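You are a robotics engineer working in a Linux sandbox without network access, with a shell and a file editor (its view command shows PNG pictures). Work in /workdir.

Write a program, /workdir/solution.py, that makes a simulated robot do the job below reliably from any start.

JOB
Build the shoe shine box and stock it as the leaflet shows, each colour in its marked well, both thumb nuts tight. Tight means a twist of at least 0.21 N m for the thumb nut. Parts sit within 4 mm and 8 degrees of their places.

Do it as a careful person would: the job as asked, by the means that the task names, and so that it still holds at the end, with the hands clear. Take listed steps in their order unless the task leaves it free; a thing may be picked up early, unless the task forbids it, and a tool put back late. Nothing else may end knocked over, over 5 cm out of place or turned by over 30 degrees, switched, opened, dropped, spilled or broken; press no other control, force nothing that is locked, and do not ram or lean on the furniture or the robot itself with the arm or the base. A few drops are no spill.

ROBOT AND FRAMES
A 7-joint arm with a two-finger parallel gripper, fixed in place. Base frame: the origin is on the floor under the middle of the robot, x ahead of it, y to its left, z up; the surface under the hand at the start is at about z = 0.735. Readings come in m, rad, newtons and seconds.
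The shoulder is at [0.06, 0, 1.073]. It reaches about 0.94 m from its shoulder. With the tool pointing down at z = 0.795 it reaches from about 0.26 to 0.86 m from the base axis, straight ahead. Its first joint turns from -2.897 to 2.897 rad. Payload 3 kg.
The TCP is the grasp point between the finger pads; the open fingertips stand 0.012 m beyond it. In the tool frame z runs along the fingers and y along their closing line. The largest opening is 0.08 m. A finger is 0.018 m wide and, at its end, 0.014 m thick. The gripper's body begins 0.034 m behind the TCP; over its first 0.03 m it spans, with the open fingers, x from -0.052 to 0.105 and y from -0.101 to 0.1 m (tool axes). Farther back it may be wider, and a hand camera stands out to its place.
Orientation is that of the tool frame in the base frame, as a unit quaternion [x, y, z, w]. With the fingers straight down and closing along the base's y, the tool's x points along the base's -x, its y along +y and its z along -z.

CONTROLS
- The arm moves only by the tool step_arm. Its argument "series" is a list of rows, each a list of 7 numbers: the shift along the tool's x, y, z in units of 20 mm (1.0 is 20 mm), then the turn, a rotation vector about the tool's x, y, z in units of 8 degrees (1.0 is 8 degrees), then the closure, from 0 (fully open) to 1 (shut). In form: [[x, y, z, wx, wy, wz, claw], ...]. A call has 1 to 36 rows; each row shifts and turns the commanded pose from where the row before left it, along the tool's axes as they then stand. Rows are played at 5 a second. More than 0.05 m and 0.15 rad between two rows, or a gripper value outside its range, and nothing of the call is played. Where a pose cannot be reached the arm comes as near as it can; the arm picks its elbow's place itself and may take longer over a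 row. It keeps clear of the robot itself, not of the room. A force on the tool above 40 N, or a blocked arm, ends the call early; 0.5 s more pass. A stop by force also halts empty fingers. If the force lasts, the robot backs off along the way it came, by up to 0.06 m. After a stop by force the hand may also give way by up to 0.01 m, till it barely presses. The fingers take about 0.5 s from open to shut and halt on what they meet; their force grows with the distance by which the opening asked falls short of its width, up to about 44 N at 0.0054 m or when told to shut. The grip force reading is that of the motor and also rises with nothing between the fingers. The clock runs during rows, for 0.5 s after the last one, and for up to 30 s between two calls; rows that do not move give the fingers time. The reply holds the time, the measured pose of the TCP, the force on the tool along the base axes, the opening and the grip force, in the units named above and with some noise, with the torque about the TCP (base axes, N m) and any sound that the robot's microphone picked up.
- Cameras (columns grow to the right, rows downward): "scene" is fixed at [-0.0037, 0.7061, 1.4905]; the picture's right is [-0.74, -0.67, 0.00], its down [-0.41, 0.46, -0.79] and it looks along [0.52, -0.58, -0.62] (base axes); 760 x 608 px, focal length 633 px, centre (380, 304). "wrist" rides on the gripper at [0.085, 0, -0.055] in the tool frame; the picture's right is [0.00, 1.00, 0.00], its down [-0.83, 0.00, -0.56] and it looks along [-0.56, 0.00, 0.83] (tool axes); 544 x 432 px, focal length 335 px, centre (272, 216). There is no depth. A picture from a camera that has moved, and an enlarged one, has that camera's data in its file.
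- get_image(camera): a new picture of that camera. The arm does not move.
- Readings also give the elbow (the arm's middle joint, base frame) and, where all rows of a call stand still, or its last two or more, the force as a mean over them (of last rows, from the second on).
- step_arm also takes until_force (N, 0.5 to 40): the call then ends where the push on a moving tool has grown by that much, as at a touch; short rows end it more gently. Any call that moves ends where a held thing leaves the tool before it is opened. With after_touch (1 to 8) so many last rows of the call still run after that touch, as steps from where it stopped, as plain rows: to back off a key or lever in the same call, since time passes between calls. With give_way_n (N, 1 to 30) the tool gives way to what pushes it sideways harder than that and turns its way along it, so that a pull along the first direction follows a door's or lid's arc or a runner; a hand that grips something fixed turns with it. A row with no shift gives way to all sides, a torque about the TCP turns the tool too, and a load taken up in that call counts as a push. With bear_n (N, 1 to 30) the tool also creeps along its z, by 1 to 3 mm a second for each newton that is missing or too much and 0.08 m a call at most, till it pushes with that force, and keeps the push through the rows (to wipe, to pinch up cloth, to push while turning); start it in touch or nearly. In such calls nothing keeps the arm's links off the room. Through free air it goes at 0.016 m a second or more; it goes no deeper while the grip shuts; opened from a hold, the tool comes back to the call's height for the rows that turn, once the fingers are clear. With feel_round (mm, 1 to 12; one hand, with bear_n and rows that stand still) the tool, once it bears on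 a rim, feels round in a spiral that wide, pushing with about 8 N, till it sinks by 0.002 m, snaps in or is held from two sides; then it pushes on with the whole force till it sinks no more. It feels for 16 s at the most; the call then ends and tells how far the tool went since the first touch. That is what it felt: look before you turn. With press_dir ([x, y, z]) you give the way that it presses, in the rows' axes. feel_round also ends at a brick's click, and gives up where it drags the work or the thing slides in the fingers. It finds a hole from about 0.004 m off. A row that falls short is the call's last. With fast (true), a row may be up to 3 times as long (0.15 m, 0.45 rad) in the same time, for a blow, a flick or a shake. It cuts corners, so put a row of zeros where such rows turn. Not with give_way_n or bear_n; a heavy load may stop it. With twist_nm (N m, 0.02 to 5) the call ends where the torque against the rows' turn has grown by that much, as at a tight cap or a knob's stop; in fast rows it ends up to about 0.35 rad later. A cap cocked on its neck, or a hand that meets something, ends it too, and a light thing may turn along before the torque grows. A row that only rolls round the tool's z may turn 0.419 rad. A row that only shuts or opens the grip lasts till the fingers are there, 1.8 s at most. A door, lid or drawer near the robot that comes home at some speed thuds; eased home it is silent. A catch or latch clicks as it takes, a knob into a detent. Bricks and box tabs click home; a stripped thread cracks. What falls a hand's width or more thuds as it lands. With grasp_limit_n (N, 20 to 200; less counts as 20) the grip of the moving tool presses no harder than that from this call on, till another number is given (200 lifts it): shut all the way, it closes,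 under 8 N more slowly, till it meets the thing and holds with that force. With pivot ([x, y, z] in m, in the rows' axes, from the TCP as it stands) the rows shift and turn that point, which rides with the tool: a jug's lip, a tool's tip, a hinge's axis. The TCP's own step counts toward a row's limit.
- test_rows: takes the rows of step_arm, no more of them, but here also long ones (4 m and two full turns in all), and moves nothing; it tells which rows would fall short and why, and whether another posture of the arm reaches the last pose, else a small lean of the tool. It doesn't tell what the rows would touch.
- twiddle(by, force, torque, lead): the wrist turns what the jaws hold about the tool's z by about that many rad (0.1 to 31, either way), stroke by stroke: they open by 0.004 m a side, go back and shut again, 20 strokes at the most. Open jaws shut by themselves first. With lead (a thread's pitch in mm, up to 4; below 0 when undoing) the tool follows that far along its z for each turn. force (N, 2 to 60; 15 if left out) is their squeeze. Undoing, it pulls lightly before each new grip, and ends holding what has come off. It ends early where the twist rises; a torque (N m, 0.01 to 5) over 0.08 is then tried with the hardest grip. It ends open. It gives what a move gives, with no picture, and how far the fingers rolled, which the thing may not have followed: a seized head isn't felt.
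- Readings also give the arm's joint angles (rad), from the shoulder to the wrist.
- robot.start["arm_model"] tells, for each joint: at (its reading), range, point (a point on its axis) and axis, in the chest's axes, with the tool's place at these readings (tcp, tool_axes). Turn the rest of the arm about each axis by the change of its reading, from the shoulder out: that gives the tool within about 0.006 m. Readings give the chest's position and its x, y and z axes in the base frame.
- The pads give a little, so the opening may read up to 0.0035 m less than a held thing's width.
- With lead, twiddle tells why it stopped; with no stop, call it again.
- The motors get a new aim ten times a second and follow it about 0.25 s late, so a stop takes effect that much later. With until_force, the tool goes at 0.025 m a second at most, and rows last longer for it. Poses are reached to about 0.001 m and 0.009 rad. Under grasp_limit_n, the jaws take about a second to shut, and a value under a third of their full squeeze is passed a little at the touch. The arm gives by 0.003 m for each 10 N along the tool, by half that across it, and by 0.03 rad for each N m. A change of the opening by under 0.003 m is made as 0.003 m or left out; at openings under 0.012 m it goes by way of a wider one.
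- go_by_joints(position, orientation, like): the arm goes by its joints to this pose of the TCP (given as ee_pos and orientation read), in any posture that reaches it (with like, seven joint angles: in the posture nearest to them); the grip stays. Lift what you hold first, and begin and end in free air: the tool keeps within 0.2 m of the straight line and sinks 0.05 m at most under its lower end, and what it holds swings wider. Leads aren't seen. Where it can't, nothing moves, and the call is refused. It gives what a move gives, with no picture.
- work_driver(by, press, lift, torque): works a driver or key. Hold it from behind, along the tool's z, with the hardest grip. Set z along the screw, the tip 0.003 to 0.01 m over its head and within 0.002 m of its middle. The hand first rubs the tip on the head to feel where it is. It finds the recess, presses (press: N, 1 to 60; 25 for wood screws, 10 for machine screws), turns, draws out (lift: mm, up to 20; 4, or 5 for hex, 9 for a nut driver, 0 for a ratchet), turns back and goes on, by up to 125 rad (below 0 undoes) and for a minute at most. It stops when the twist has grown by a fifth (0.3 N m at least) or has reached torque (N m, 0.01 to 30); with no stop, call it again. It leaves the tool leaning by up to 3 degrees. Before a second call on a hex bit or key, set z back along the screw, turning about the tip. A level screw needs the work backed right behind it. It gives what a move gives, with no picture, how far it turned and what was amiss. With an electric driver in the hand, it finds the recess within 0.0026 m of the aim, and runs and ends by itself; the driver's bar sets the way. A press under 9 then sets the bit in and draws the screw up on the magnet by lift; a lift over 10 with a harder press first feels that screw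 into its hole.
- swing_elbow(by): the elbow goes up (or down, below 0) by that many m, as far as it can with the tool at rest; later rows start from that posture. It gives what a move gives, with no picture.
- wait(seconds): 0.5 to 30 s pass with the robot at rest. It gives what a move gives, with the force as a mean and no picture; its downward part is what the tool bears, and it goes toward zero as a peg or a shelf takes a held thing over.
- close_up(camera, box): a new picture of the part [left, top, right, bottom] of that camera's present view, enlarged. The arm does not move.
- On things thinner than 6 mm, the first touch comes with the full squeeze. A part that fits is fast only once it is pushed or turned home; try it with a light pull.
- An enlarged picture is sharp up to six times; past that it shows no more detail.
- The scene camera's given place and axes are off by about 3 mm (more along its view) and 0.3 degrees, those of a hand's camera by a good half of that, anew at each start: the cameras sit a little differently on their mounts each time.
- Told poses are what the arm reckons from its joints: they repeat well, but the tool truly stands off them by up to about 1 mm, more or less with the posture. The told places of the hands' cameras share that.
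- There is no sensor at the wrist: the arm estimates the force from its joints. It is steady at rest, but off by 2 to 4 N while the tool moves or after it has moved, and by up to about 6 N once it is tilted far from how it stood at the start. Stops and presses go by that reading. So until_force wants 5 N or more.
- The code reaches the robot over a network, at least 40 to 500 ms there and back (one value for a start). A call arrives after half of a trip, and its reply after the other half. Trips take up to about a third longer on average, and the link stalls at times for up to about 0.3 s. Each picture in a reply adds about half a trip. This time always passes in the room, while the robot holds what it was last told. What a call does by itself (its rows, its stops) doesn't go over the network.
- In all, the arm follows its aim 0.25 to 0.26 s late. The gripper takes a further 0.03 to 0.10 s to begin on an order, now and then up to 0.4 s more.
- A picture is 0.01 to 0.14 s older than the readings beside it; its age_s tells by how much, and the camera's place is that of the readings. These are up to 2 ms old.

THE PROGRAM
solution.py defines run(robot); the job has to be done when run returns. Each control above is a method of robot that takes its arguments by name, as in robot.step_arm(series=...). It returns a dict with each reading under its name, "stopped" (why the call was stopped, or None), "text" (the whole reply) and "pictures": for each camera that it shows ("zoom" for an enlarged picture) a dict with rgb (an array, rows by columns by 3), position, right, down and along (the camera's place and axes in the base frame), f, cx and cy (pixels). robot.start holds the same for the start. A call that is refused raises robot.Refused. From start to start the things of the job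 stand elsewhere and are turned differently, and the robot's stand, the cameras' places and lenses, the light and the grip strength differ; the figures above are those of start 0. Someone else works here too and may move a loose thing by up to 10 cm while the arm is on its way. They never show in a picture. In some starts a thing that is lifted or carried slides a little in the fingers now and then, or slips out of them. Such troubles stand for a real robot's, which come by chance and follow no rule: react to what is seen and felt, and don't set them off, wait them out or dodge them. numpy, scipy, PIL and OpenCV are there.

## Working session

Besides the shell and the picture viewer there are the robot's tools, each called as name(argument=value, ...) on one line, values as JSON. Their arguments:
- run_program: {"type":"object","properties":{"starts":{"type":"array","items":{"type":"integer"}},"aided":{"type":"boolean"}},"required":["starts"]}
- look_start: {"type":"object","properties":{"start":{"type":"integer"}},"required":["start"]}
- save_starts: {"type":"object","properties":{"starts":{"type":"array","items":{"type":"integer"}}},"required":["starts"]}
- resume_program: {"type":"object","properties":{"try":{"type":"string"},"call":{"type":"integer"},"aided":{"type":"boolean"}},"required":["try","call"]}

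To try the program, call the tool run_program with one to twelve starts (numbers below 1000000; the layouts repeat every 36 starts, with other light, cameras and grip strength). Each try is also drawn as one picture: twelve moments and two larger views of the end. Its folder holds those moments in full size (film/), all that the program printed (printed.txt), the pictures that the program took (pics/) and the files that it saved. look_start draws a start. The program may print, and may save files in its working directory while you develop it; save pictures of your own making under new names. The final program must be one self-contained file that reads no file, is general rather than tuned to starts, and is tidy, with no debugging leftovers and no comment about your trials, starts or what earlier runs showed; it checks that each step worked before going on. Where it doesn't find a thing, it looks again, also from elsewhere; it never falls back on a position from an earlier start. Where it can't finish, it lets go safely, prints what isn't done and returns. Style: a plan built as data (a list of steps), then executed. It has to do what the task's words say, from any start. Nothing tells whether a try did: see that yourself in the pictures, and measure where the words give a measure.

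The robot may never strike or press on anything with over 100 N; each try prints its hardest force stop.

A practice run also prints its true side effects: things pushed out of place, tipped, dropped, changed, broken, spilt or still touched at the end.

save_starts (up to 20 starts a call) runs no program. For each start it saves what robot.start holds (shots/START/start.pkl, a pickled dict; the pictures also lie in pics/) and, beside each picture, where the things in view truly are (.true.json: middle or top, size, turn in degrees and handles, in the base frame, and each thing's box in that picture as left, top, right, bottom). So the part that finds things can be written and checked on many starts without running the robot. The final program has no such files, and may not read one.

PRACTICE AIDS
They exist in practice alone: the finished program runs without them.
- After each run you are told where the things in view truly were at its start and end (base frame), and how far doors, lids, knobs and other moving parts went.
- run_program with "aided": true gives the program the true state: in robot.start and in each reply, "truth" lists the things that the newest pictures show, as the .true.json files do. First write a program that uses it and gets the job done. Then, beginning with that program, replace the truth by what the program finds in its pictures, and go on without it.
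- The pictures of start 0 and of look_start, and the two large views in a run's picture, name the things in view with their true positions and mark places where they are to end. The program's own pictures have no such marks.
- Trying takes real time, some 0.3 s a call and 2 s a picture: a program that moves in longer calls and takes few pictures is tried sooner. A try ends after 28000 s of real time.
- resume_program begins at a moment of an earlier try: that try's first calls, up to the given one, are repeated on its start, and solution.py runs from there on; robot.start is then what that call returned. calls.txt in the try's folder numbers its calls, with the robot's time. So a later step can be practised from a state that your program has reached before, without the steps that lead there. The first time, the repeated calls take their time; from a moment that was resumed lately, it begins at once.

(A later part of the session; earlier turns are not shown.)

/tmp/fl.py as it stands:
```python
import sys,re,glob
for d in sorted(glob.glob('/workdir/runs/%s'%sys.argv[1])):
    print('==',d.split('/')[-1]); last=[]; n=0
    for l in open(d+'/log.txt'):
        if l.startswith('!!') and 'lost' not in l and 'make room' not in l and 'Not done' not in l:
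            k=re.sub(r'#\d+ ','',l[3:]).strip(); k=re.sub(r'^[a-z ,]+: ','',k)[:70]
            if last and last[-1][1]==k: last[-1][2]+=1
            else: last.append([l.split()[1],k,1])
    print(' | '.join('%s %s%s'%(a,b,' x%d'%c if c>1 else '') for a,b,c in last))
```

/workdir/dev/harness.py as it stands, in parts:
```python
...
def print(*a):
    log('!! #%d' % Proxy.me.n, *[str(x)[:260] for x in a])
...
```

View /workdir/runs/069_start187/film.png

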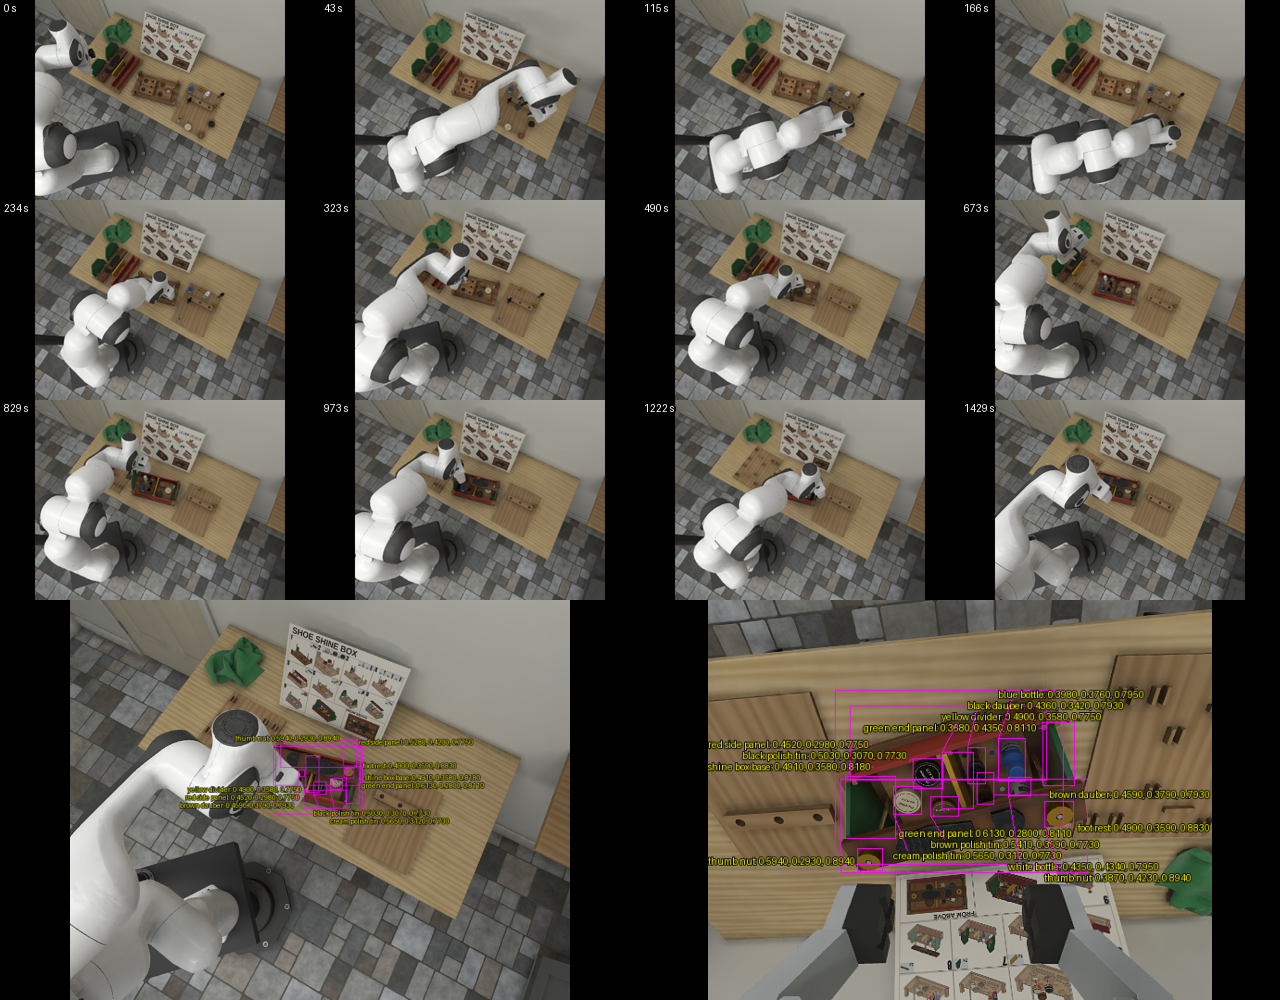

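```bash
cd /workdir; python - <<'EOF'
import cv2,glob,numpy as np
fs=sorted(glob.glob('runs/004_start0/pics/*zoom.png'))
print(fs)
ims=[cv2.resize(cv2.imread(f),(400,318)) for f in fs[:12]]
while len(ims)%4: ims.append(np.zeros_like(ims[0]))
cv2.imwrite('/tmp/a.jpg',np.vstack([np.hstack(ims[i:i+4]) for i in range(0,len(ims),4)]))
EOF
```

```text
['runs/004_start0/pics/004_zoom.png', 'runs/004_start0/pics/005_zoom.png', 'runs/004_start0/pics/006_zoom.png', 'runs/004_start0/pics/007_zoom.png', 'runs/004_start0/pics/008_zoom.png', 'runs/004_start0/pics/009_zoom.png', 'runs/004_start0/pics/011_zoom.png', 'runs/004_start0/pics/012_zoom.png', 'runs/004_start0/pics/013_zoom.png']
```

View /tmp/a.jpg

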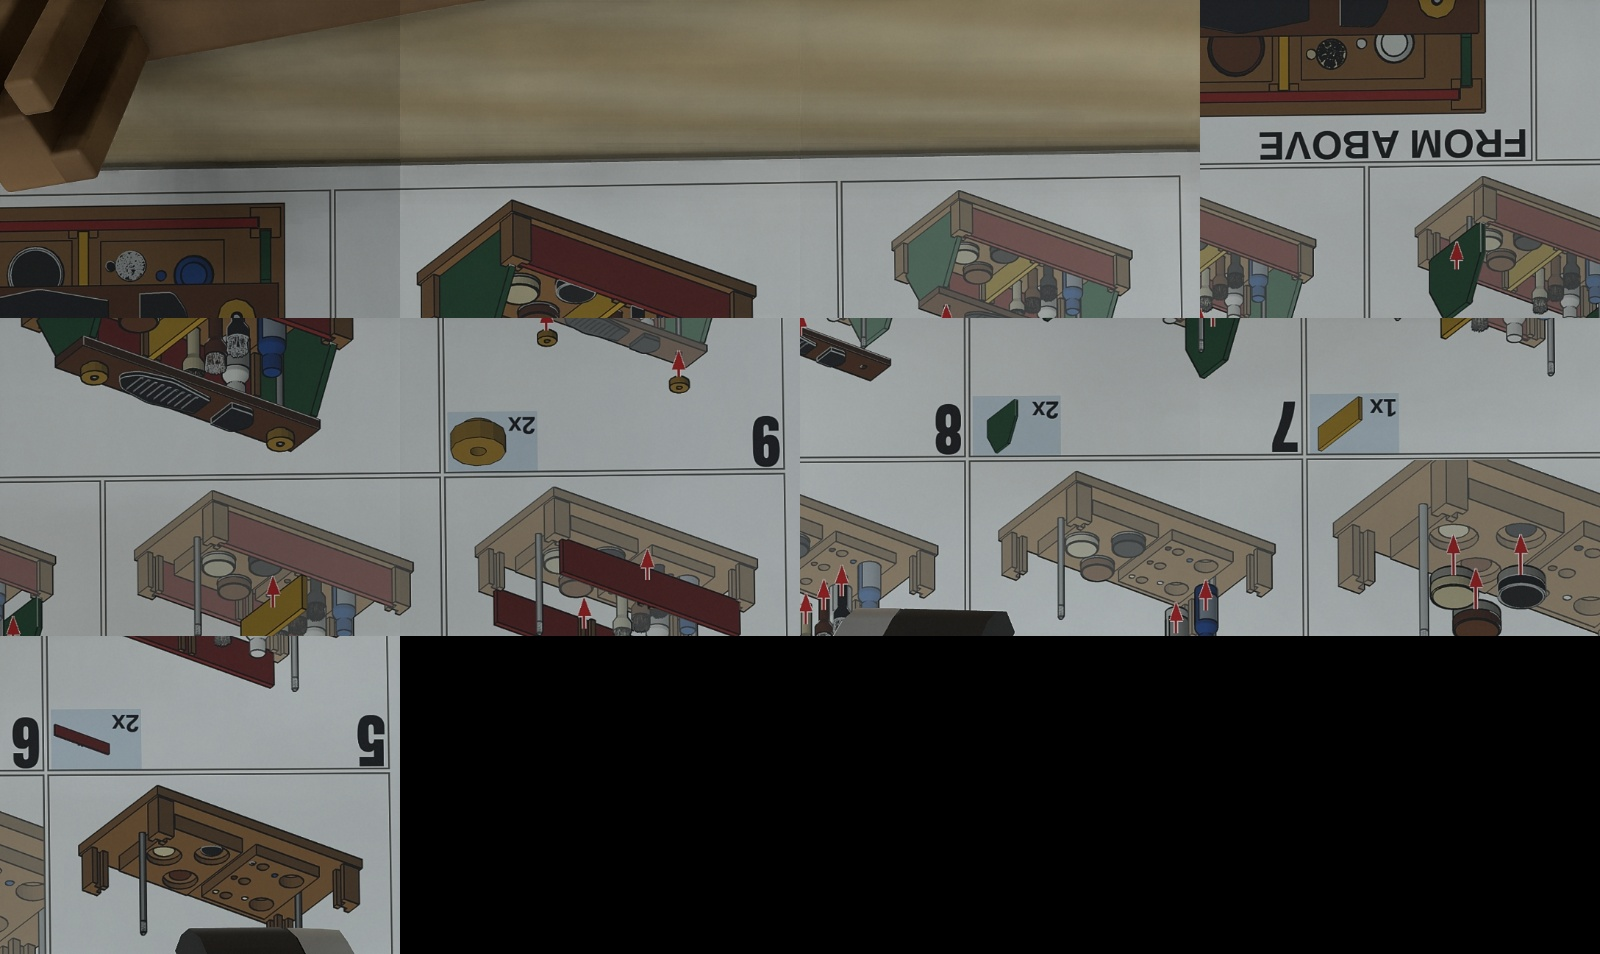

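run_program(starts=[190,191,192,193,194,195,196,197,198,199,200,201])

```text
start 190: the program ran to its end; ended at 1442 s after 760 calls; force stops 0; side effects: none; picture: runs/070_start190/film.png
truly, at the start (base frame, m): shine box base middle [0.45, 0.392, 0.818], turned -42.0 degrees; green end panel middle [0.059, 0.616, 0.805], turned 44.0 degrees; red side panel middle [0.226, 0.559, 0.769], turned 44.0 degrees; green end panel middle [0.171, 0.727, 0.805], turned 44.0 degrees; red side panel middle [0.257, 0.526, 0.769], turned 44.0 degrees; yellow divider middle [0.198, 0.587, 0.769], turned 44.0 degrees; foot rest middle [0.156, 0.63, 0.762], turned 44.0 degrees; black polish tin middle [0.594, -0.034, 0.753], turned 104.0 degrees; black dauber middle [0.564, 0.209, 0.787], turned -99.0 degrees; brown polish tin middle [0.458, 0.09, 0.751], turned 132.0 degrees; brown dauber middle [0.747, 0.152, 0.787], turned 160.0 degrees; cream polish tin middle [0.804, 0.182, 0.753], turned -173.0 degrees; cream dauber middle [0.643, 0.287, 0.787], turned 130.0 degrees; blue bottle middle [0.767, 0.09, 0.789], turned 141.0 degrees; white bottle middle [0.671, 0.053, 0.789], turned 146.0 degrees; thumb nut middle [0.699, 0.335, 0.744], turned 168.0 degrees
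truly, at the end (base frame, m): shine box base middle [0.448, 0.391, 0.818], turned -42.0 degrees; green end panel middle [0.34, 0.488, 0.811], turned 48.0 degrees; red side panel middle [0.4, 0.338, 0.775], turned -42.0 degrees; green end panel middle [0.555, 0.294, 0.811], turned -132.0 degrees; red side panel middle [0.496, 0.445, 0.775], turned 138.0 degrees; yellow divider middle [0.448, 0.391, 0.775], turned 48.0 degrees; foot rest middle [0.447, 0.391, 0.883], turned -42.0 degrees; black polish tin middle [0.452, 0.339, 0.773], turned -104.0 degrees; black dauber middle [0.391, 0.385, 0.793], turned -66.0 degrees; brown polish tin middle [0.5, 0.393, 0.773], turned 152.0 degrees; brown dauber middle [0.42, 0.417, 0.793], turned -77.0 degrees; cream polish tin middle [0.512, 0.332, 0.773], turned -170.0 degrees; cream dauber middle [0.448, 0.448, 0.793], turned 118.0 degrees; blue bottle middle [0.36, 0.425, 0.795], turned 99.0 degrees; white bottle middle [0.405, 0.475, 0.795], turned 165.0 degrees; thumb nut middle [0.357, 0.472, 0.894], turned 179.0 degrees
left [] calls 760 cpu 132

start 191: the program ran to its end; ended at 1575 s after 846 calls; force stops 0; side effects: none; picture: runs/070_start191/film.png
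truly, at the start (base frame, m): shine box base middle [0.579, 0.075, 0.818], turned -84.0 degrees; green end panel middle [0.454, 0.494, 0.805], turned 0.0 degrees; red side panel middle [0.533, 0.336, 0.769], turned 0.0 degrees; green end panel middle [0.612, 0.494, 0.805], turned 0.0 degrees; red side panel middle [0.533, 0.291, 0.769], turned 0.0 degrees; yellow divider middle [0.533, 0.376, 0.769], turned 0.0 degrees; foot rest middle [0.533, 0.436, 0.762], turned 0.0 degrees; black polish tin middle [0.436, -0.4, 0.751], turned 25.0 degrees; black dauber middle [0.458, -0.264, 0.787], turned 67.0 degrees; brown polish tin middle [0.412, -0.201, 0.753], turned -25.0 degrees; brown dauber middle [0.588, -0.432, 0.748], turned -170.0 degrees; cream polish tin middle [0.488, -0.178, 0.753], turned 177.0 degrees; cream dauber middle [0.682, -0.381, 0.787], turned -109.0 degrees; blue bottle middle [0.587, -0.142, 0.789], turned -97.0 degrees; white bottle middle [0.543, -0.406, 0.781], turned 35.0 degrees; thumb nut middle [0.556, -0.229, 0.751], turned 141.0 degrees
truly, at the end (base frame, m): shine box base middle [0.58, 0.074, 0.818], turned -84.0 degrees; green end panel middle [0.565, 0.218, 0.811], turned 6.0 degrees; red side panel middle [0.509, 0.066, 0.775], turned -84.0 degrees; green end panel middle [0.594, -0.07, 0.811], turned -174.0 degrees; red side panel middle [0.652, 0.081, 0.775], turned 96.0 degrees; yellow divider middle [0.581, 0.074, 0.775], turned -174.0 degrees; foot rest middle [0.581, 0.074, 0.883], turned -84.0 degrees; black polish tin middle [0.549, 0.033, 0.773], turned 74.0 degrees; black dauber middle [0.534, 0.107, 0.793], turned 132.0 degrees; brown polish tin middle [0.619, 0.039, 0.773], turned 12.0 degrees; brown dauber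 middle [0.576, 0.112, 0.793], turned 2.0 degrees; cream polish tin middle [0.589, -0.014, 0.773], turned -147.0 degrees; cream dauber middle [0.618, 0.116, 0.793], turned -104.0 degrees; blue bottle middle [0.538, 0.159, 0.795], turned -152.0 degrees; white bottle middle [0.604, 0.165, 0.795], turned 56.0 degrees; thumb nut middle [0.568, 0.196, 0.894], turned -168.0 degrees
left [] calls 846 cpu 156

start 192: the program ran to its end; ended at 1684 s after 851 calls; force stops 0; side effects: none; picture: runs/070_start192/film.png
truly, at the start (base frame, m): shine box base middle [0.405, 0.427, 0.818], turned -46.0 degrees; green end panel middle [0.044, 0.682, 0.805], turned 43.0 degrees; red side panel middle [0.21, 0.621, 0.769], turned 43.0 degrees; green end panel middle [0.159, 0.791, 0.805], turned 43.0 degrees; red side panel middle [0.241, 0.589, 0.769], turned 43.0 degrees; yellow divider middle [0.183, 0.65, 0.769], turned 43.0 degrees; foot rest middle [0.142, 0.694, 0.762], turned 43.0 degrees; black polish tin middle [0.649, 0.051, 0.753], turned 104.0 degrees; black dauber middle [0.52, 0.029, 0.779], turned 175.0 degrees; brown polish tin middle [0.461, 0.157, 0.753], turned -2.0 degrees; brown dauber middle [0.64, 0.126, 0.787], turned 10.0 degrees; cream polish tin middle [0.804, 0.205, 0.753], turned 61.0 degrees; cream dauber middle [0.757, 0.147, 0.787], turned -113.0 degrees; blue bottle middle [0.539, 0.332, 0.764], turned 55.0 degrees; white bottle middle [0.634, 0.343, 0.789], turned 76.0 degrees; thumb nut middle [0.686, 0.26, 0.751], turned -36.0 degrees
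truly, at the end (base frame, m): shine box base middle [0.404, 0.427, 0.818], turned -46.0 degrees; green end panel middle [0.303, 0.531, 0.811], turned 44.0 degrees; red side panel middle [0.352, 0.377, 0.775], turned -46.0 degrees; green end panel middle [0.504, 0.321, 0.811], turned -136.0 degrees; red side panel middle [0.456, 0.477, 0.775], turned 134.0 degrees; yellow divider middle [0.404, 0.426, 0.775], turned 44.0 degrees; foot rest middle [0.404, 0.426, 0.883], turned -46.0 degrees; black polish tin middle [0.404, 0.374, 0.773], turned 178.0 degrees; black dauber middle [0.347, 0.425, 0.793], turned -112.0 degrees; brown polish tin middle [0.456, 0.424, 0.773], turned 27.0 degrees; brown dauber middle [0.378, 0.454, 0.793], turned 129.0 degrees; cream polish tin middle [0.465, 0.363, 0.773], turned 120.0 degrees; cream dauber middle [0.408, 0.483, 0.793], turned -114.0 degrees; blue bottle middle [0.318, 0.466, 0.795], turned 40.0 degrees; white bottle middle [0.368, 0.513, 0.795], turned 60.0 degrees; thumb nut middle [0.319, 0.514, 0.894], turned 3.0 degrees
left [] calls 851 cpu 153

start 193: the program ran to its end; ended at 1714 s after 950 calls; force stops 0; side effects: none; picture: runs/070_start193/film.png
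truly, at the start (base frame, m): shine box base middle [0.527, 0.388, 0.818], turned -46.0 degrees; green end panel middle [0.118, 0.605, 0.805], turned 47.0 degrees; red side panel middle [0.287, 0.554, 0.769], turned 47.0 degrees; green end panel middle [0.226, 0.72, 0.805], turned 47.0 degrees; red side panel middle [0.36, 0.491, 0.742], turned -133.0 degrees; yellow divider middle [0.258, 0.581, 0.769], turned 47.0 degrees; foot rest middle [0.214, 0.622, 0.762], turned 47.0 degrees; black polish tin middle [0.839, 0.062, 0.751], turned -34.0 degrees; black dauber middle [0.882, 0.175, 0.787], turned -161.0 degrees; brown polish tin middle [0.527, 0.092, 0.751], turned 11.0 degrees; brown dauber middle [0.817, 0.335, 0.746], turned 134.0 degrees; cream polish tin middle [0.631, 0.028, 0.753], turned 32.0 degrees; cream dauber middle [0.601, 0.184, 0.787], turned -154.0 degrees; blue bottle middle [0.657, 0.207, 0.789], turned -62.0 degrees; white bottle middle [0.817, 0.202, 0.789], turned -126.0 degrees; thumb nut middle [0.626, 0.108, 0.751], turned 42.0 degrees
truly, at the end (base frame, m): shine box base middle [0.527, 0.387, 0.818], turned -47.0 degrees; green end panel middle [0.427, 0.492, 0.811], turned 43.0 degrees; red side panel middle [0.579, 0.437, 0.775], turned 133.0 degrees; green end panel middle [0.627, 0.281, 0.811], turned -136.0 degrees; red side panel middle [0.475, 0.337, 0.775], turned -46.0 degrees; yellow divider middle [0.527, 0.387, 0.775], turned 44.0 degrees; foot rest middle [0.528, 0.386, 0.883], turned -46.0 degrees; black polish tin middle [0.529, 0.334, 0.773], turned -2.0 degrees; black dauber middle [0.472, 0.385, 0.793], turned -102.0 degrees; brown polish tin middle [0.58, 0.384, 0.773], turned 178.0 degrees; brown dauber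 middle [0.501, 0.414, 0.793], turned -164.0 degrees; cream polish tin middle [0.588, 0.321, 0.773], turned 125.0 degrees; blue bottle middle [0.443, 0.427, 0.795], turned -109.0 degrees; white bottle middle [0.492, 0.475, 0.795], turned 143.0 degrees; thumb nut middle [0.443, 0.475, 0.894], turned 77.0 degrees; thumb nut middle [0.611, 0.298, 0.894], turned -118.0 degrees
left [] calls 950 cpu 194

start 194: the program ran to its end; ended at 1881 s after 870 calls; force stops 0; side effects: none; picture: runs/070_start194/film.png
truly, at the start (base frame, m): shine box base middle [0.485, 0.307, 0.818], turned -46.0 degrees; green end panel middle [0.128, 0.555, 0.805], turned 41.0 degrees; red side panel middle [0.292, 0.489, 0.769], turned 41.0 degrees; green end panel middle [0.247, 0.66, 0.805], turned 41.0 degrees; red side panel middle [0.322, 0.455, 0.769], turned 41.0 degrees; yellow divider middle [0.266, 0.519, 0.769], turned 41.0 degrees; foot rest middle [0.226, 0.564, 0.762], turned 41.0 degrees; black polish tin middle [0.763, -0.078, 0.752], turned 113.0 degrees; black dauber middle [0.782, 0.037, 0.787], turned -73.0 degrees; brown polish tin middle [0.761, 0.197, 0.753], turned -69.0 degrees; brown dauber middle [0.899, 0.086, 0.787], turned -19.0 degrees; cream polish tin middle [0.643, -0.014, 0.753], turned -45.0 degrees; cream dauber middle [0.687, -0.142, 0.779], turned -8.0 degrees; blue bottle middle [0.62, 0.201, 0.762], turned -16.0 degrees; white bottle middle [0.783, 0.127, 0.789], turned 179.0 degrees; thumb nut middle [0.581, 0.098, 0.751], turned -2.0 degrees
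truly, at the end (base frame, m): shine box base middle [0.484, 0.306, 0.818], turned -46.0 degrees; green end panel middle [0.384, 0.412, 0.811], turned 43.0 degrees; red side panel middle [0.432, 0.257, 0.775], turned -46.0 degrees; green end panel middle [0.584, 0.201, 0.811], turned 44.0 degrees; red side panel middle [0.536, 0.356, 0.775], turned 134.0 degrees; yellow divider middle [0.485, 0.306, 0.775], turned 44.0 degrees; foot rest middle [0.484, 0.307, 0.883], turned -47.0 degrees; black polish tin middle [0.483, 0.254, 0.773], turned 173.0 degrees; black dauber middle [0.427, 0.305, 0.793], turned 1.0 degrees; brown polish tin middle [0.536, 0.303, 0.773], turned -77.0 degrees; brown dauber middle [0.458, 0.334, 0.793], turned 144.0 degrees; cream polish tin middle [0.545, 0.242, 0.773], turned 59.0 degrees; blue bottle middle [0.398, 0.347, 0.795], turned -37.0 degrees; white bottle middle [0.448, 0.393, 0.795], turned 178.0 degrees; thumb nut middle [0.4, 0.395, 0.894], turned -38.0 degrees; thumb nut middle [0.568, 0.218, 0.894], turned -89.0 degrees
left [] calls 870 cpu 183

start 195: the program ran to its end; ended at 1862 s after 1043 calls; force stops 0; side effects: none; picture: runs/070_start195/film.png
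truly, at the start (base frame, m): shine box base middle [0.403, 0.346, 0.818], turned -45.0 degrees; green end panel middle [0.038, 0.572, 0.805], turned 48.0 degrees; red side panel middle [0.208, 0.524, 0.769], turned 48.0 degrees; green end panel middle [0.145, 0.689, 0.805], turned 48.0 degrees; red side panel middle [0.3, 0.489, 0.761], turned 45.0 degrees; yellow divider middle [0.179, 0.551, 0.769], turned 48.0 degrees; foot rest middle [0.135, 0.591, 0.762], turned 48.0 degrees; black polish tin middle [0.601, -0.086, 0.753], turned -132.0 degrees; black dauber middle [0.657, 0.099, 0.787], turned -145.0 degrees; brown polish tin middle [0.531, 0.166, 0.753], turned -6.0 degrees; brown dauber middle [0.596, 0.133, 0.787], turned -44.0 degrees; cream polish tin middle [0.594, 0.001, 0.753], turned 56.0 degrees; cream dauber middle [0.784, 0.173, 0.787], turned -127.0 degrees; blue bottle middle [0.707, 0.158, 0.789], turned -142.0 degrees; white bottle middle [0.603, 0.298, 0.75], turned 40.0 degrees; thumb nut middle [0.477, 0.112, 0.751], turned 179.0 degrees
truly, at the end (base frame, m): shine box base middle [0.402, 0.345, 0.818], turned -45.0 degrees; green end panel middle [0.503, 0.242, 0.811], turned 45.0 degrees; red side panel middle [0.452, 0.396, 0.775], turned 135.0 degrees; green end panel middle [0.298, 0.447, 0.811], turned 45.0 degrees; red side panel middle [0.35, 0.294, 0.775], turned -45.0 degrees; yellow divider middle [0.402, 0.345, 0.775], turned 45.0 degrees; foot rest middle [0.401, 0.345, 0.883], turned -45.0 degrees; black polish tin middle [0.403, 0.293, 0.773], turned -87.0 degrees; black dauber middle [0.346, 0.342, 0.793], turned -85.0 degrees; brown polish tin middle [0.454, 0.343, 0.773], turned 54.0 degrees; brown dauber middle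 [0.375, 0.372, 0.793], turned 76.0 degrees; cream polish tin middle [0.464, 0.283, 0.773], turned 132.0 degrees; cream dauber middle [0.404, 0.401, 0.793], turned -127.0 degrees; blue bottle middle [0.316, 0.384, 0.795], turned 157.0 degrees; white bottle middle [0.364, 0.431, 0.795], turned 71.0 degrees; thumb nut middle [0.315, 0.431, 0.894], turned 167.0 degrees
left [] calls 1043 cpu 203

start 196: the program ran to its end; ended at 1442 s after 774 calls; force stops 0; side effects: none; picture: runs/070_start196/film.png
truly, at the start (base frame, m): shine box base middle [0.413, 0.423, 0.818], turned -56.0 degrees; green end panel middle [0.07, 0.699, 0.805], turned 46.0 degrees; red side panel middle [0.239, 0.645, 0.769], turned 46.0 degrees; green end panel middle [0.181, 0.812, 0.805], turned 46.0 degrees; red side panel middle [0.271, 0.614, 0.769], turned 46.0 degrees; yellow divider middle [0.21, 0.673, 0.769], turned 46.0 degrees; foot rest middle [0.167, 0.715, 0.762], turned 46.0 degrees; black polish tin middle [0.813, 0.177, 0.751], turned 118.0 degrees; black dauber middle [0.66, 0.174, 0.787], turned -5.0 degrees; brown polish tin middle [0.523, 0.209, 0.753], turned -34.0 degrees; brown dauber middle [0.608, 0.013, 0.779], turned -48.0 degrees; cream polish tin middle [0.688, 0.412, 0.752], turned 158.0 degrees; cream dauber middle [0.602, 0.147, 0.787], turned 117.0 degrees; blue bottle middle [0.732, 0.307, 0.789], turned -140.0 degrees; white bottle middle [0.776, 0.227, 0.789], turned -155.0 degrees; thumb nut middle [0.666, 0.318, 0.751], turned -61.0 degrees
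truly, at the end (base frame, m): shine box base middle [0.413, 0.422, 0.818], turned -56.0 degrees; green end panel middle [0.494, 0.301, 0.811], turned 34.0 degrees; red side panel middle [0.353, 0.382, 0.775], turned -56.0 degrees; green end panel middle [0.332, 0.542, 0.811], turned -146.0 degrees; red side panel middle [0.472, 0.462, 0.775], turned 124.0 degrees; yellow divider middle [0.413, 0.422, 0.775], turned 34.0 degrees; foot rest middle [0.413, 0.421, 0.883], turned -56.0 degrees; black polish tin middle [0.404, 0.37, 0.773], turned 167.0 degrees; black dauber middle [0.356, 0.429, 0.793], turned 44.0 degrees; brown polish tin middle [0.464, 0.41, 0.773], turned 0.0 degrees; brown dauber middle [0.392, 0.454, 0.793], turned 76.0 degrees; cream polish tin middle [0.463, 0.349, 0.773], turned 106.0 degrees; cream dauber middle [0.427, 0.477, 0.793], turned 106.0 degrees; blue bottle middle [0.335, 0.475, 0.795], turned -136.0 degrees; white bottle middle [0.392, 0.514, 0.795], turned -166.0 degrees; thumb nut middle [0.345, 0.523, 0.894], turned -69.0 degrees
left [] calls 774 cpu 132

start 197: the program ran to its end; ended at 1858 s after 786 calls; force stops 0; side effects: none; picture: runs/070_start197/film.png
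truly, at the start (base frame, m): shine box base middle [0.47, 0.252, 0.818], turned -50.0 degrees; green end panel middle [0.089, 0.485, 0.805], turned 50.0 degrees; red side panel middle [0.26, 0.443, 0.769], turned 50.0 degrees; green end panel middle [0.191, 0.605, 0.805], turned 50.0 degrees; red side panel middle [0.295, 0.414, 0.769], turned 50.0 degrees; yellow divider middle [0.23, 0.469, 0.769], turned 50.0 degrees; foot rest middle [0.184, 0.507, 0.762], turned 50.0 degrees; black polish tin middle [0.487, -0.01, 0.75], turned 16.0 degrees; black dauber middle [0.681, 0.036, 0.787], turned 39.0 degrees; brown polish tin middle [0.755, -0.096, 0.753], turned 58.0 degrees; brown dauber middle [0.553, 0.026, 0.787], turned -122.0 degrees; cream polish tin middle [0.772, 0.096, 0.753], turned 145.0 degrees; cream dauber middle [0.851, 0.028, 0.787], turned -174.0 degrees; blue bottle middle [0.623, 0.076, 0.789], turned -168.0 degrees; white bottle middle [0.631, -0.047, 0.789], turned -20.0 degrees; thumb nut middle [0.819, -0.025, 0.751], turned 80.0 degrees
truly, at the end (base frame, m): shine box base middle [0.468, 0.252, 0.818], turned -50.0 degrees; green end panel middle [0.562, 0.141, 0.811], turned 40.0 degrees; red side panel middle [0.523, 0.299, 0.775], turned 130.0 degrees; green end panel middle [0.374, 0.362, 0.811], turned 40.0 degrees; red side panel middle [0.413, 0.206, 0.775], turned -50.0 degrees; yellow divider middle [0.467, 0.252, 0.775], turned 40.0 degrees; foot rest middle [0.468, 0.252, 0.883], turned -50.0 degrees; black polish tin middle [0.464, 0.201, 0.773], turned 12.0 degrees; black dauber middle [0.411, 0.254, 0.793], turned 110.0 degrees; brown polish tin middle [0.519, 0.246, 0.773], turned 113.0 degrees; brown dauber middle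 [0.444, 0.281, 0.793], turned 8.0 degrees; cream polish tin middle [0.525, 0.185, 0.773], turned 155.0 degrees; cream dauber middle [0.476, 0.308, 0.793], turned 47.0 degrees; blue bottle middle [0.386, 0.298, 0.795], turned 127.0 degrees; white bottle middle [0.437, 0.341, 0.795], turned -10.0 degrees; thumb nut middle [0.547, 0.159, 0.894], turned 60.0 degrees
left [] calls 786 cpu 145

start 198: the program ran to its end; ended at 1856 s after 873 calls; force stops 0; side effects: none; picture: runs/070_start198/film.png
truly, at the start (base frame, m): shine box base middle [0.482, 0.482, 0.818], turned -38.0 degrees; green end panel middle [0.111, 0.731, 0.805], turned 51.0 degrees; red side panel middle [0.284, 0.694, 0.769], turned 51.0 degrees; green end panel middle [0.21, 0.854, 0.805], turned 51.0 degrees; red side panel middle [0.319, 0.665, 0.769], turned 51.0 degrees; yellow divider middle [0.253, 0.719, 0.769], turned 51.0 degrees; foot rest middle [0.206, 0.756, 0.762], turned 51.0 degrees; black polish tin middle [0.665, 0.106, 0.753], turned -45.0 degrees; black dauber middle [0.656, 0.035, 0.779], turned 42.0 degrees; brown polish tin middle [0.731, 0.322, 0.753], turned 64.0 degrees; brown dauber middle [0.777, 0.35, 0.787], turned -133.0 degrees; cream polish tin middle [0.641, 0.184, 0.753], turned -151.0 degrees; cream dauber middle [0.77, 0.132, 0.779], turned 66.0 degrees; blue bottle middle [0.836, 0.188, 0.781], turned -64.0 degrees; white bottle middle [0.588, 0.216, 0.789], turned -154.0 degrees; thumb nut middle [0.694, 0.379, 0.751], turned -142.0 degrees
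truly, at the end (base frame, m): shine box base middle [0.483, 0.481, 0.818], turned -39.0 degrees; green end panel middle [0.596, 0.389, 0.811], turned -129.0 degrees; red side panel middle [0.437, 0.425, 0.775], turned -39.0 degrees; green end panel middle [0.369, 0.571, 0.811], turned 51.0 degrees; red side panel middle [0.528, 0.538, 0.775], turned 141.0 degrees; yellow divider middle [0.482, 0.481, 0.775], turned 51.0 degrees; foot rest middle [0.483, 0.48, 0.883], turned -39.0 degrees; black polish tin middle [0.49, 0.43, 0.773], turned -54.0 degrees; black dauber middle [0.427, 0.472, 0.793], turned 123.0 degrees; brown polish tin middle [0.534, 0.485, 0.773], turned -94.0 degrees; brown dauber middle [0.454, 0.505, 0.793], turned -37.0 degrees; cream polish tin middle [0.551, 0.427, 0.773], turned -70.0 degrees; blue bottle middle [0.393, 0.51, 0.795], turned -28.0 degrees; white bottle middle [0.435, 0.562, 0.795], turned -147.0 degrees; thumb nut middle [0.388, 0.557, 0.894], turned 104.0 degrees; thumb nut middle [0.578, 0.405, 0.894], turned 137.0 degrees
left [] calls 873 cpu 159

start 199: the program ran to its end; ended at 2225 s after 959 calls; force stops 0; side effects: none; picture: runs/070_start199/film.png
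truly, at the start (base frame, m): shine box base middle [0.507, 0.452, 0.818], turned -43.0 degrees; green end panel middle [0.122, 0.669, 0.805], turned 45.0 degrees; red side panel middle [0.29, 0.615, 0.769], turned 45.0 degrees; green end panel middle [0.233, 0.782, 0.805], turned 45.0 degrees; red side panel middle [0.322, 0.583, 0.769], turned 45.0 degrees; yellow divider middle [0.262, 0.643, 0.769], turned 45.0 degrees; foot rest middle [0.219, 0.685, 0.762], turned 45.0 degrees; black polish tin middle [0.768, 0.122, 0.753], turned 106.0 degrees; black dauber middle [0.647, 0.276, 0.787], turned -15.0 degrees; brown polish tin middle [0.605, 0.132, 0.753], turned -117.0 degrees; brown dauber middle [0.719, 0.199, 0.787], turned 137.0 degrees; cream polish tin middle [0.89, 0.206, 0.753], turned 11.0 degrees; cream dauber middle [0.774, 0.367, 0.787], turned 48.0 degrees; blue bottle middle [0.718, 0.445, 0.75], turned -139.0 degrees; white bottle middle [0.687, 0.139, 0.789], turned 30.0 degrees; thumb nut middle [0.628, 0.062, 0.744], turned 80.0 degrees
truly, at the end (base frame, m): shine box base middle [0.506, 0.452, 0.818], turned -43.0 degrees; green end panel middle [0.399, 0.55, 0.811], turned 47.0 degrees; red side panel middle [0.555, 0.506, 0.775], turned 137.0 degrees; green end panel middle [0.613, 0.354, 0.811], turned -133.0 degrees; red side panel middle [0.457, 0.4, 0.775], turned -43.0 degrees; yellow divider middle [0.505, 0.452, 0.775], turned 48.0 degrees; foot rest middle [0.506, 0.452, 0.883], turned -43.0 degrees; black polish tin middle [0.511, 0.4, 0.773], turned 19.0 degrees; black dauber middle [0.45, 0.447, 0.793], turned 62.0 degrees; brown polish tin middle [0.559, 0.452, 0.773], turned -70.0 degrees; brown dauber middle [0.479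, 0.478, 0.793], turned -101.0 degrees; cream polish tin middle [0.571, 0.392, 0.773], turned -92.0 degrees; cream dauber middle [0.507, 0.509, 0.793], turned 19.0 degrees; blue bottle middle [0.418, 0.488, 0.795], turned -141.0 degrees; white bottle middle [0.465, 0.537, 0.795], turned 32.0 degrees; thumb nut middle [0.416, 0.535, 0.894], turned 85.0 degrees
left [] calls 959 cpu 216

start 200: the program ran to its end; ended at 1867 s after 916 calls; force stops 0; side effects: none; picture: runs/070_start200/film.png
truly, at the start (base frame, m): shine box base middle [0.467, 0.342, 0.818], turned -42.0 degrees; green end panel middle [0.101, 0.579, 0.805], turned 45.0 degrees; red side panel middle [0.269, 0.523, 0.769], turned 45.0 degrees; green end panel middle [0.213, 0.691, 0.805], turned 45.0 degrees; red side panel middle [0.314, 0.457, 0.761], turned -135.0 degrees; yellow divider middle [0.24, 0.552, 0.769], turned 45.0 degrees; foot rest middle [0.198, 0.594, 0.762], turned 45.0 degrees; black polish tin middle [0.653, -0.109, 0.75], turned 149.0 degrees; black dauber middle [0.711, 0.266, 0.787], turned 70.0 degrees; brown polish tin middle [0.743, 0.042, 0.753], turned -43.0 degrees; brown dauber middle [0.814, 0.107, 0.787], turned -114.0 degrees; cream polish tin middle [0.619, 0.007, 0.753], turned -45.0 degrees; cream dauber middle [0.709, 0.187, 0.787], turned -41.0 degrees; blue bottle middle [0.612, 0.173, 0.789], turned -137.0 degrees; white bottle middle [0.937, 0.157, 0.75], turned 135.0 degrees; thumb nut middle [0.549, 0.061, 0.751], turned -135.0 degrees
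truly, at the end (base frame, m): shine box base middle [0.464, 0.34, 0.818], turned -42.0 degrees; green end panel middle [0.357, 0.437, 0.811], turned 48.0 degrees; red side panel middle [0.416, 0.286, 0.775], turned -42.0 degrees; green end panel middle [0.572, 0.242, 0.811], turned 48.0 degrees; red side panel middle [0.512, 0.393, 0.775], turned 138.0 degrees; yellow divider middle [0.465, 0.34, 0.775], turned 48.0 degrees; foot rest middle [0.465, 0.339, 0.883], turned -42.0 degrees; black polish tin middle [0.469, 0.287, 0.773], turned -57.0 degrees; black dauber middle [0.407, 0.334, 0.793], turned 132.0 degrees; brown polish tin middle [0.517, 0.341, 0.773], turned -10.0 degrees; brown dauber middle [0.437, 0.366, 0.793], turned 9.0 degrees; cream polish tin middle [0.53, 0.28, 0.773], turned 48.0 degrees; blue bottle middle [0.376, 0.373, 0.795], turned -179.0 degrees; white bottle middle [0.421, 0.423, 0.795], turned -96.0 degrees; thumb nut middle [0.374, 0.421, 0.894], turned -73.0 degrees; thumb nut middle [0.555, 0.258, 0.894], turned -107.0 degrees
left [] calls 916 cpu 174

start 201: the program ran to its end; ended at 1882 s after 893 calls; force stops 0; side effects: none; picture: runs/070_start201/film.png
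truly, at the start (base frame, m): shine box base middle [0.498, 0.321, 0.818], turned -42.0 degrees; green end panel middle [0.145, 0.561, 0.805], turned 43.0 degrees; red side panel middle [0.311, 0.501, 0.769], turned 43.0 degrees; green end panel middle [0.26, 0.67, 0.805], turned 43.0 degrees; red side panel middle [0.342, 0.468, 0.769], turned 43.0 degrees; yellow divider middle [0.283, 0.53, 0.769], turned 43.0 degrees; foot rest middle [0.242, 0.574, 0.762], turned 43.0 degrees; black polish tin middle [0.805, 0.105, 0.753], turned 1.0 degrees; black dauber middle [0.784, 0.012, 0.787], turned -39.0 degrees; brown polish tin middle [0.883, 0.059, 0.753], turned -172.0 degrees; brown dauber middle [0.536, 0.024, 0.787], turned -69.0 degrees; cream polish tin middle [0.812, -0.045, 0.753], turned 165.0 degrees; cream dauber middle [0.899, 0.173, 0.746], turned 141.0 degrees; blue bottle middle [0.6, 0.165, 0.76], turned 49.0 degrees; white bottle middle [0.67, 0.06, 0.789], turned -43.0 degrees; thumb nut middle [0.745, 0.232, 0.751], turned -61.0 degrees
truly, at the end (base frame, m): shine box base middle [0.497, 0.321, 0.818], turned -42.0 degrees; green end panel middle [0.389, 0.418, 0.811], turned 48.0 degrees; red side panel middle [0.449, 0.268, 0.775], turned -42.0 degrees; green end panel middle [0.606, 0.225, 0.811], turned 48.0 degrees; red side panel middle [0.545, 0.375, 0.775], turned 138.0 degrees; yellow divider middle [0.497, 0.321, 0.775], turned 48.0 degrees; foot rest middle [0.497, 0.321, 0.883], turned -42.0 degrees; black polish tin middle [0.501, 0.269, 0.773], turned -11.0 degrees; black dauber middle [0.44, 0.315, 0.793], turned 39.0 degrees; brown polish tin middle [0.55, 0.322, 0.773], turned 71.0 degrees; brown dauber middle [0.469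, 0.347, 0.793], turned 70.0 degrees; cream polish tin middle [0.563, 0.263, 0.773], turned -25.0 degrees; blue bottle middle [0.409, 0.355, 0.795], turned 65.0 degrees; white bottle middle [0.455, 0.405, 0.795], turned -25.0 degrees; thumb nut middle [0.406, 0.403, 0.894], turned -96.0 degrees; thumb nut middle [0.588, 0.24, 0.894], turned -139.0 degrees
left [] calls 893 cpu 191
```

```bash
cd /workdir; python /tmp/fl.py '070_*'
```

```text
== 070_start190
#613 the yellow thumb nut does not sit right | #760 The box is built and stocked, and both nuts are tight.
== 070_start191
#138 the black tin is not where it was | #285 set down brown dauber | #455 the red side panel stops 33 mm over its seat | #846 The box is built and stocked, and both nuts are tight.
== 070_start192
#198 set down blue bottle | #456 the red side panel stops 23 mm over its seat | #522 the yellow divider does not sit right | #851 The box is built and stocked, and both nuts are tight.
== 070_start193
#63 the cream tin is not where it was | #280 set down brown dauber | #463 set down red side panel | #544 the red side panel does not sit right | #950 The box is built and stocked, and both nuts are tight.
== 070_start194
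#47 set aside brown tin | #93 set down brown tin | #265 set down blue bottle | #870 The box is built and stocked, and both nuts are tight.
== 070_start195
#65 the cream tin has left the fingers | #197 set down white bottle | #203 the white bottle has left the fingers | #558 set down red side panel | #806 the yellow thumb nut has left the fingers x2 | #1043 The box is built and stocked, and both nuts are tight.
== 070_start196
#774 The box is built and stocked, and both nuts are tight.
== 070_start197
#423 the red side panel stops 22 mm over its seat | #786 The box is built and stocked, and both nuts are tight.
== 070_start198
#94 the brown tin is not where it was x5 | #873 The box is built and stocked, and both nuts are tight.
== 070_start199
#204 push blue bottle gap 80 n 1 move [-53.0 181.6 0.3 | -0.07 0.06 -55.00] | #216 the fingers did not get hold of the blue bottle | #253 set aside cream dauber | #269 set down cream dauber | #288 push blue bottle gap 80 n 1 move [-37.9 97.9 0.0 | -0.00 0.01 -30.00] | #300 the fingers did not get hold of the blue bottle | #337 push blue bottle gap 80 n 1 move [-26.7 105.8 -0.0 | 0.00 -0.01 -30.00 | #350 set down blue bottle x2 | #959 The box is built and stocked, and both nuts are tight.
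== 070_start200
#158 set aside brown dauber | #174 set down brown dauber | #193 set aside brown dauber | #209 set down brown dauber | #240 set down white bottle | #465 set down red side panel | #554 the red side panel stops 20 mm over its seat | #916 The box is built and stocked, and both nuts are tight.
== 070_start201
#62 the cream tin is not where it was | #248 set down blue bottle | #362 set down cream dauber | #541 the red side panel stops 22 mm over its seat | #893 The box is built and stocked, and both nuts are tight.
```

```bash
cd /workdir; grep -n '#2[01][0-9] \|#29[0-9] \|#30[0-9] \|#34[0-9] \|#35[0-9] ' runs/070_start199/log.txt | cut -c1-190 | head -40; echo; sed -n '/STEP 2/,/STEP 3/p' runs/070_start198/log.txt | cut -c1-170 | head -60
```

```text
104:   #204 refit blue bottle q0.58 n420 [1.2 2.0 0.3 | 1.79 -1.30 -0.00] tilt 91
105:   #204 locate blue bottle q0.58 n420 [1.2 2.0 0.3 | 1.79 -1.30 -0.00] tilt 91
106:   #204 advance blue bottle at [205.6 132.3 14.9 | 65.65 -75.31 -73.84] cpu 62
107:!! #204 make room blue bottle
108:!! #204 push blue bottle gap 80 n 1 move [-53.0 181.6 0.3 | -0.07 0.06 -55.00]
109:   #208 refit blue bottle q0.62 n122 [0.3 -1.2 0.0 | -0.89 0.23 -0.00] tilt 90
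110:!! #216 lost blue bottle near [0.72 0.44 0.75]
111:!! #216 a bottle into its well: the fingers did not get hold of the blue bottle
143:   #292 refit blue bottle q0.58 n131 [0.4 1.0 -0.1 | 0.33 -0.27 0.00] tilt 91
144:!! #300 lost blue bottle near [0.71 0.42 0.75]
145:!! #300 a bottle into its well: the fingers did not get hold of the blue bottle
156:   #341 refit blue bottle q0.60 n138 [0.1 -0.6 0.3 | -0.55 0.01 -0.00] tilt 91
157:   #348 shut gap 28.6 force [ 1.48  0.85 -0.26]
158:   #350 lifted gap 28.6
159:!! #350 set down blue bottle
160:   #351 load q0.74 n93 [0.5 -1.6 -10.9 | -1.13 0.00 -0.06]
161:   #355 load q0.67 n91 [-0.1 -0.0 -0.0 | 0.01 -0.00 -0.01]
162:   #357 release at [224.7 77.6 23.1 | 70.40 67.71 67.63] force [0.1 1.  1.3]

STEP 2 brown a tin into its well call 82 cpu 40
   #88 refit brown tin q0.66 n306 [0.1 0.2 -1.0 | 0.39 0.94 0.00] tilt 1
   #88 locate brown tin q0.66 n306 [0.1 0.2 -1.0 | 0.39 0.94 0.00] tilt 1
   #88 refit brown tin q0.66 n307 [0.2 0.0 0.0 | -0.00 0.00 -0.00] tilt 0
   #88 advance brown tin at [294.7 28.4 8.5 | -0.07 -0.05 38.16] cpu 41
!  #88 take brown tin cost 3.2 gap 58 hold [-0.0 0.0 19.0 | 0.00 -0.00 0.00] tool z [-0.  0. -1.]
   #92 refit brown tin q0.62 n142 [0.8 -0.1 -2.8 | -1.22 1.51 -0.00] tilt 2
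   #92 refit brown tin q0.65 n443 [0.1 -0.1 0.0 | -0.04 -0.38 0.00] tilt 0
   #94 refit brown tin q0.00 n0 [0.0 0.0 0.0 | 0.00 0.00 0.00] tilt 0
!! #94 a tin into its well: the brown tin is not where it was
STEP 2 brown a tin into its well call 94 cpu 44
   #104 base True q0.73 [0.1 -0.0 -0.3 | -0.01 -0.12 0.04]
   #110 refit brown tin q0.65 n305 [0.3 -0.1 0.1 | -0.27 -0.35 0.00] tilt 1
   #110 locate brown tin q0.65 n305 [0.3 -0.1 0.1 | -0.27 -0.35 0.00] tilt 1
   #110 refit brown tin q0.64 n303 [-0.2 0.1 0.0 | -0.00 -0.00 -0.00] tilt 0
   #110 advance brown tin at [294.4 28.1 8.3 | -0.08 -0.00 -111.88] cpu 45
!  #110 take brown tin cost 3.3 gap 58 hold [-0.0 0.0 19.0 | 0.00 -0.00 0.00] tool z [-0.  0. -1.]
   #114 refit brown tin q0.65 n144 [0.4 -0.0 -1.1 | 0.15 -0.63 -0.00] tilt 1
   #114 refit brown tin q0.65 n447 [0.0 -0.1 -0.2 | -0.11 -0.34 -0.00] tilt 0
   #116 refit brown tin q0.00 n0 [0.0 0.0 0.0 | 0.00 0.00 0.00] tilt 0
!! #116 a tin into its well: the brown tin is not where it was
STEP 2 brown a tin into its well call 116 cpu 48
   #126 base True q0.72 [-0.2 0.0 0.2 | 0.02 0.02 0.02]
   #132 refit brown tin q0.64 n305 [0.1 0.2 -0.1 | -0.25 -0.26 0.00] tilt 1
   #132 locate brown tin q0.64 n305 [0.1 0.2 -0.1 | -0.25 -0.26 0.00] tilt 1
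   #132 refit brown tin q0.64 n303 [-0.2 0.1 0.0 | -0.00 -0.00 0.00] tilt 0
   #132 advance brown tin at [294.8 27.9 8.0 | -0.07 -0.03 -111.90] cpu 50
!  #132 take brown tin cost 3.3 gap 58 hold [-0.0 0.0 19.0 | 0.00 -0.00 0.00] tool z [-0. -0. -1.]
   #136 refit brown tin q0.61 n143 [0.4 -0.3 -2.2 | -1.05 1.69 0.00] tilt 2
   #136 refit brown tin q0.64 n443 [0.1 -0.2 -0.1 | -0.18 -0.27 -0.00] tilt 0
   #138 refit brown tin q0.00 n0 [0.0 0.0 0.0 | 0.00 0.00 0.00] tilt 0
!! #138 a tin into its well: the brown tin is not where it was
STEP 2 brown a tin into its well call 138 cpu 53
   #148 base True q0.73 [0.1 0.1 -0.1 | -0.02 0.00 -0.02]
   #154 refit brown tin q0.65 n305 [0.3 -0.1 0.2 | 0.14 -0.59 0.00] tilt 1
   #154 locate brown tin q0.65 n305 [0.3 -0.1 0.2 | 0.14 -0.59 0.00] tilt 1
   #154 refit brown tin q0.64 n303 [-0.3 -0.0 -0.0 | -0.00 -0.00 -0.00] tilt 0
   #154 advance brown tin at [294.4 27.9 8.2 | -0.06 -0.01 -111.88] cpu 54
!  #154 take brown tin cost 3.3 gap 58 hold [-0.0 0.0 19.0 | 0.00 -0.00 0.00] tool z [-0.  0. -1.]
   #158 refit brown tin q0.59 n144 [0.2 0.1 -1.3 | -0.06 1.01 -0.00] tilt 1
   #158 refit brown tin q0.64 n447 [0.1 0.0 -0.1 | 0.01 -0.41 -0.00] tilt 0
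   #160 refit brown tin q0.00 n0 [0.0 0.0 0.0 | 0.00 0.00 0.00] tilt 0
!! #160 a tin into its well: the brown tin is not where it was
STEP 2 brown a tin into its well call 160 cpu 57
   #170 base True q0.73 [-0.1 -0.1 -0.1 | 0.02 0.00 0.01]
   #176 refit brown tin q0.64 n305 [0.1 0.1 0.2 | -0.05 -0.36 0.00] tilt 1
   #176 locate brown tin q0.64 n305 [0.1 0.1 0.2 | -0.05 -0.36 0.00] tilt 1
   #176 refit brown tin q0.63 n303 [-0.3 0.0 -0.0 | -0.00 -0.00 -0.00] tilt 0
   #176 advance brown tin at [294.6 28.0 8.4 | -0.07 -0.03 -111.88] cpu 58
!  #176 take brown tin cost 3.3 gap 58 hold [-0.0 0.0 19.0 | 0.00 -0.00 0.00] tool z [-0.  0. -1.]
   #180 refit brown tin q0.61 n144 [0.4 0.0 -1.6 | -0.74 1.45 -0.00] tilt 2
   #180 refit brown tin q0.64 n447 [0.2 0.0 0.0 | 0.02 -0.43 -0.00] tilt 0
   #182 refit brown tin q0.00 n0 [0.0 0.0 0.0 | 0.00 0.00 0.00] tilt 0
!! #182 a tin into its well: the brown tin is not where it was
STEP 2 brown a tin into its well call 182 cpu 61
   #192 base True q0.73 [0.0 0.2 0.1 | 0.01 -0.01 0.00]
   #198 refit brown tin q0.65 n305 [0.1 -0.2 0.1 | -0.34 -0.21 -0.00] tilt 1
   #198 locate brown tin q0.65 n305 [0.1 -0.2 0.1 | -0.34 -0.21 -0.00] tilt 1
   #198 refit brown tin q0.64 n303 [-0.2 0.1 0.0 | -0.00 -0.00 -0.00] tilt 0
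   #198 advance brown tin at [294.5 27.8 8.4 | -0.09 -0.04 -111.88] cpu 63
```

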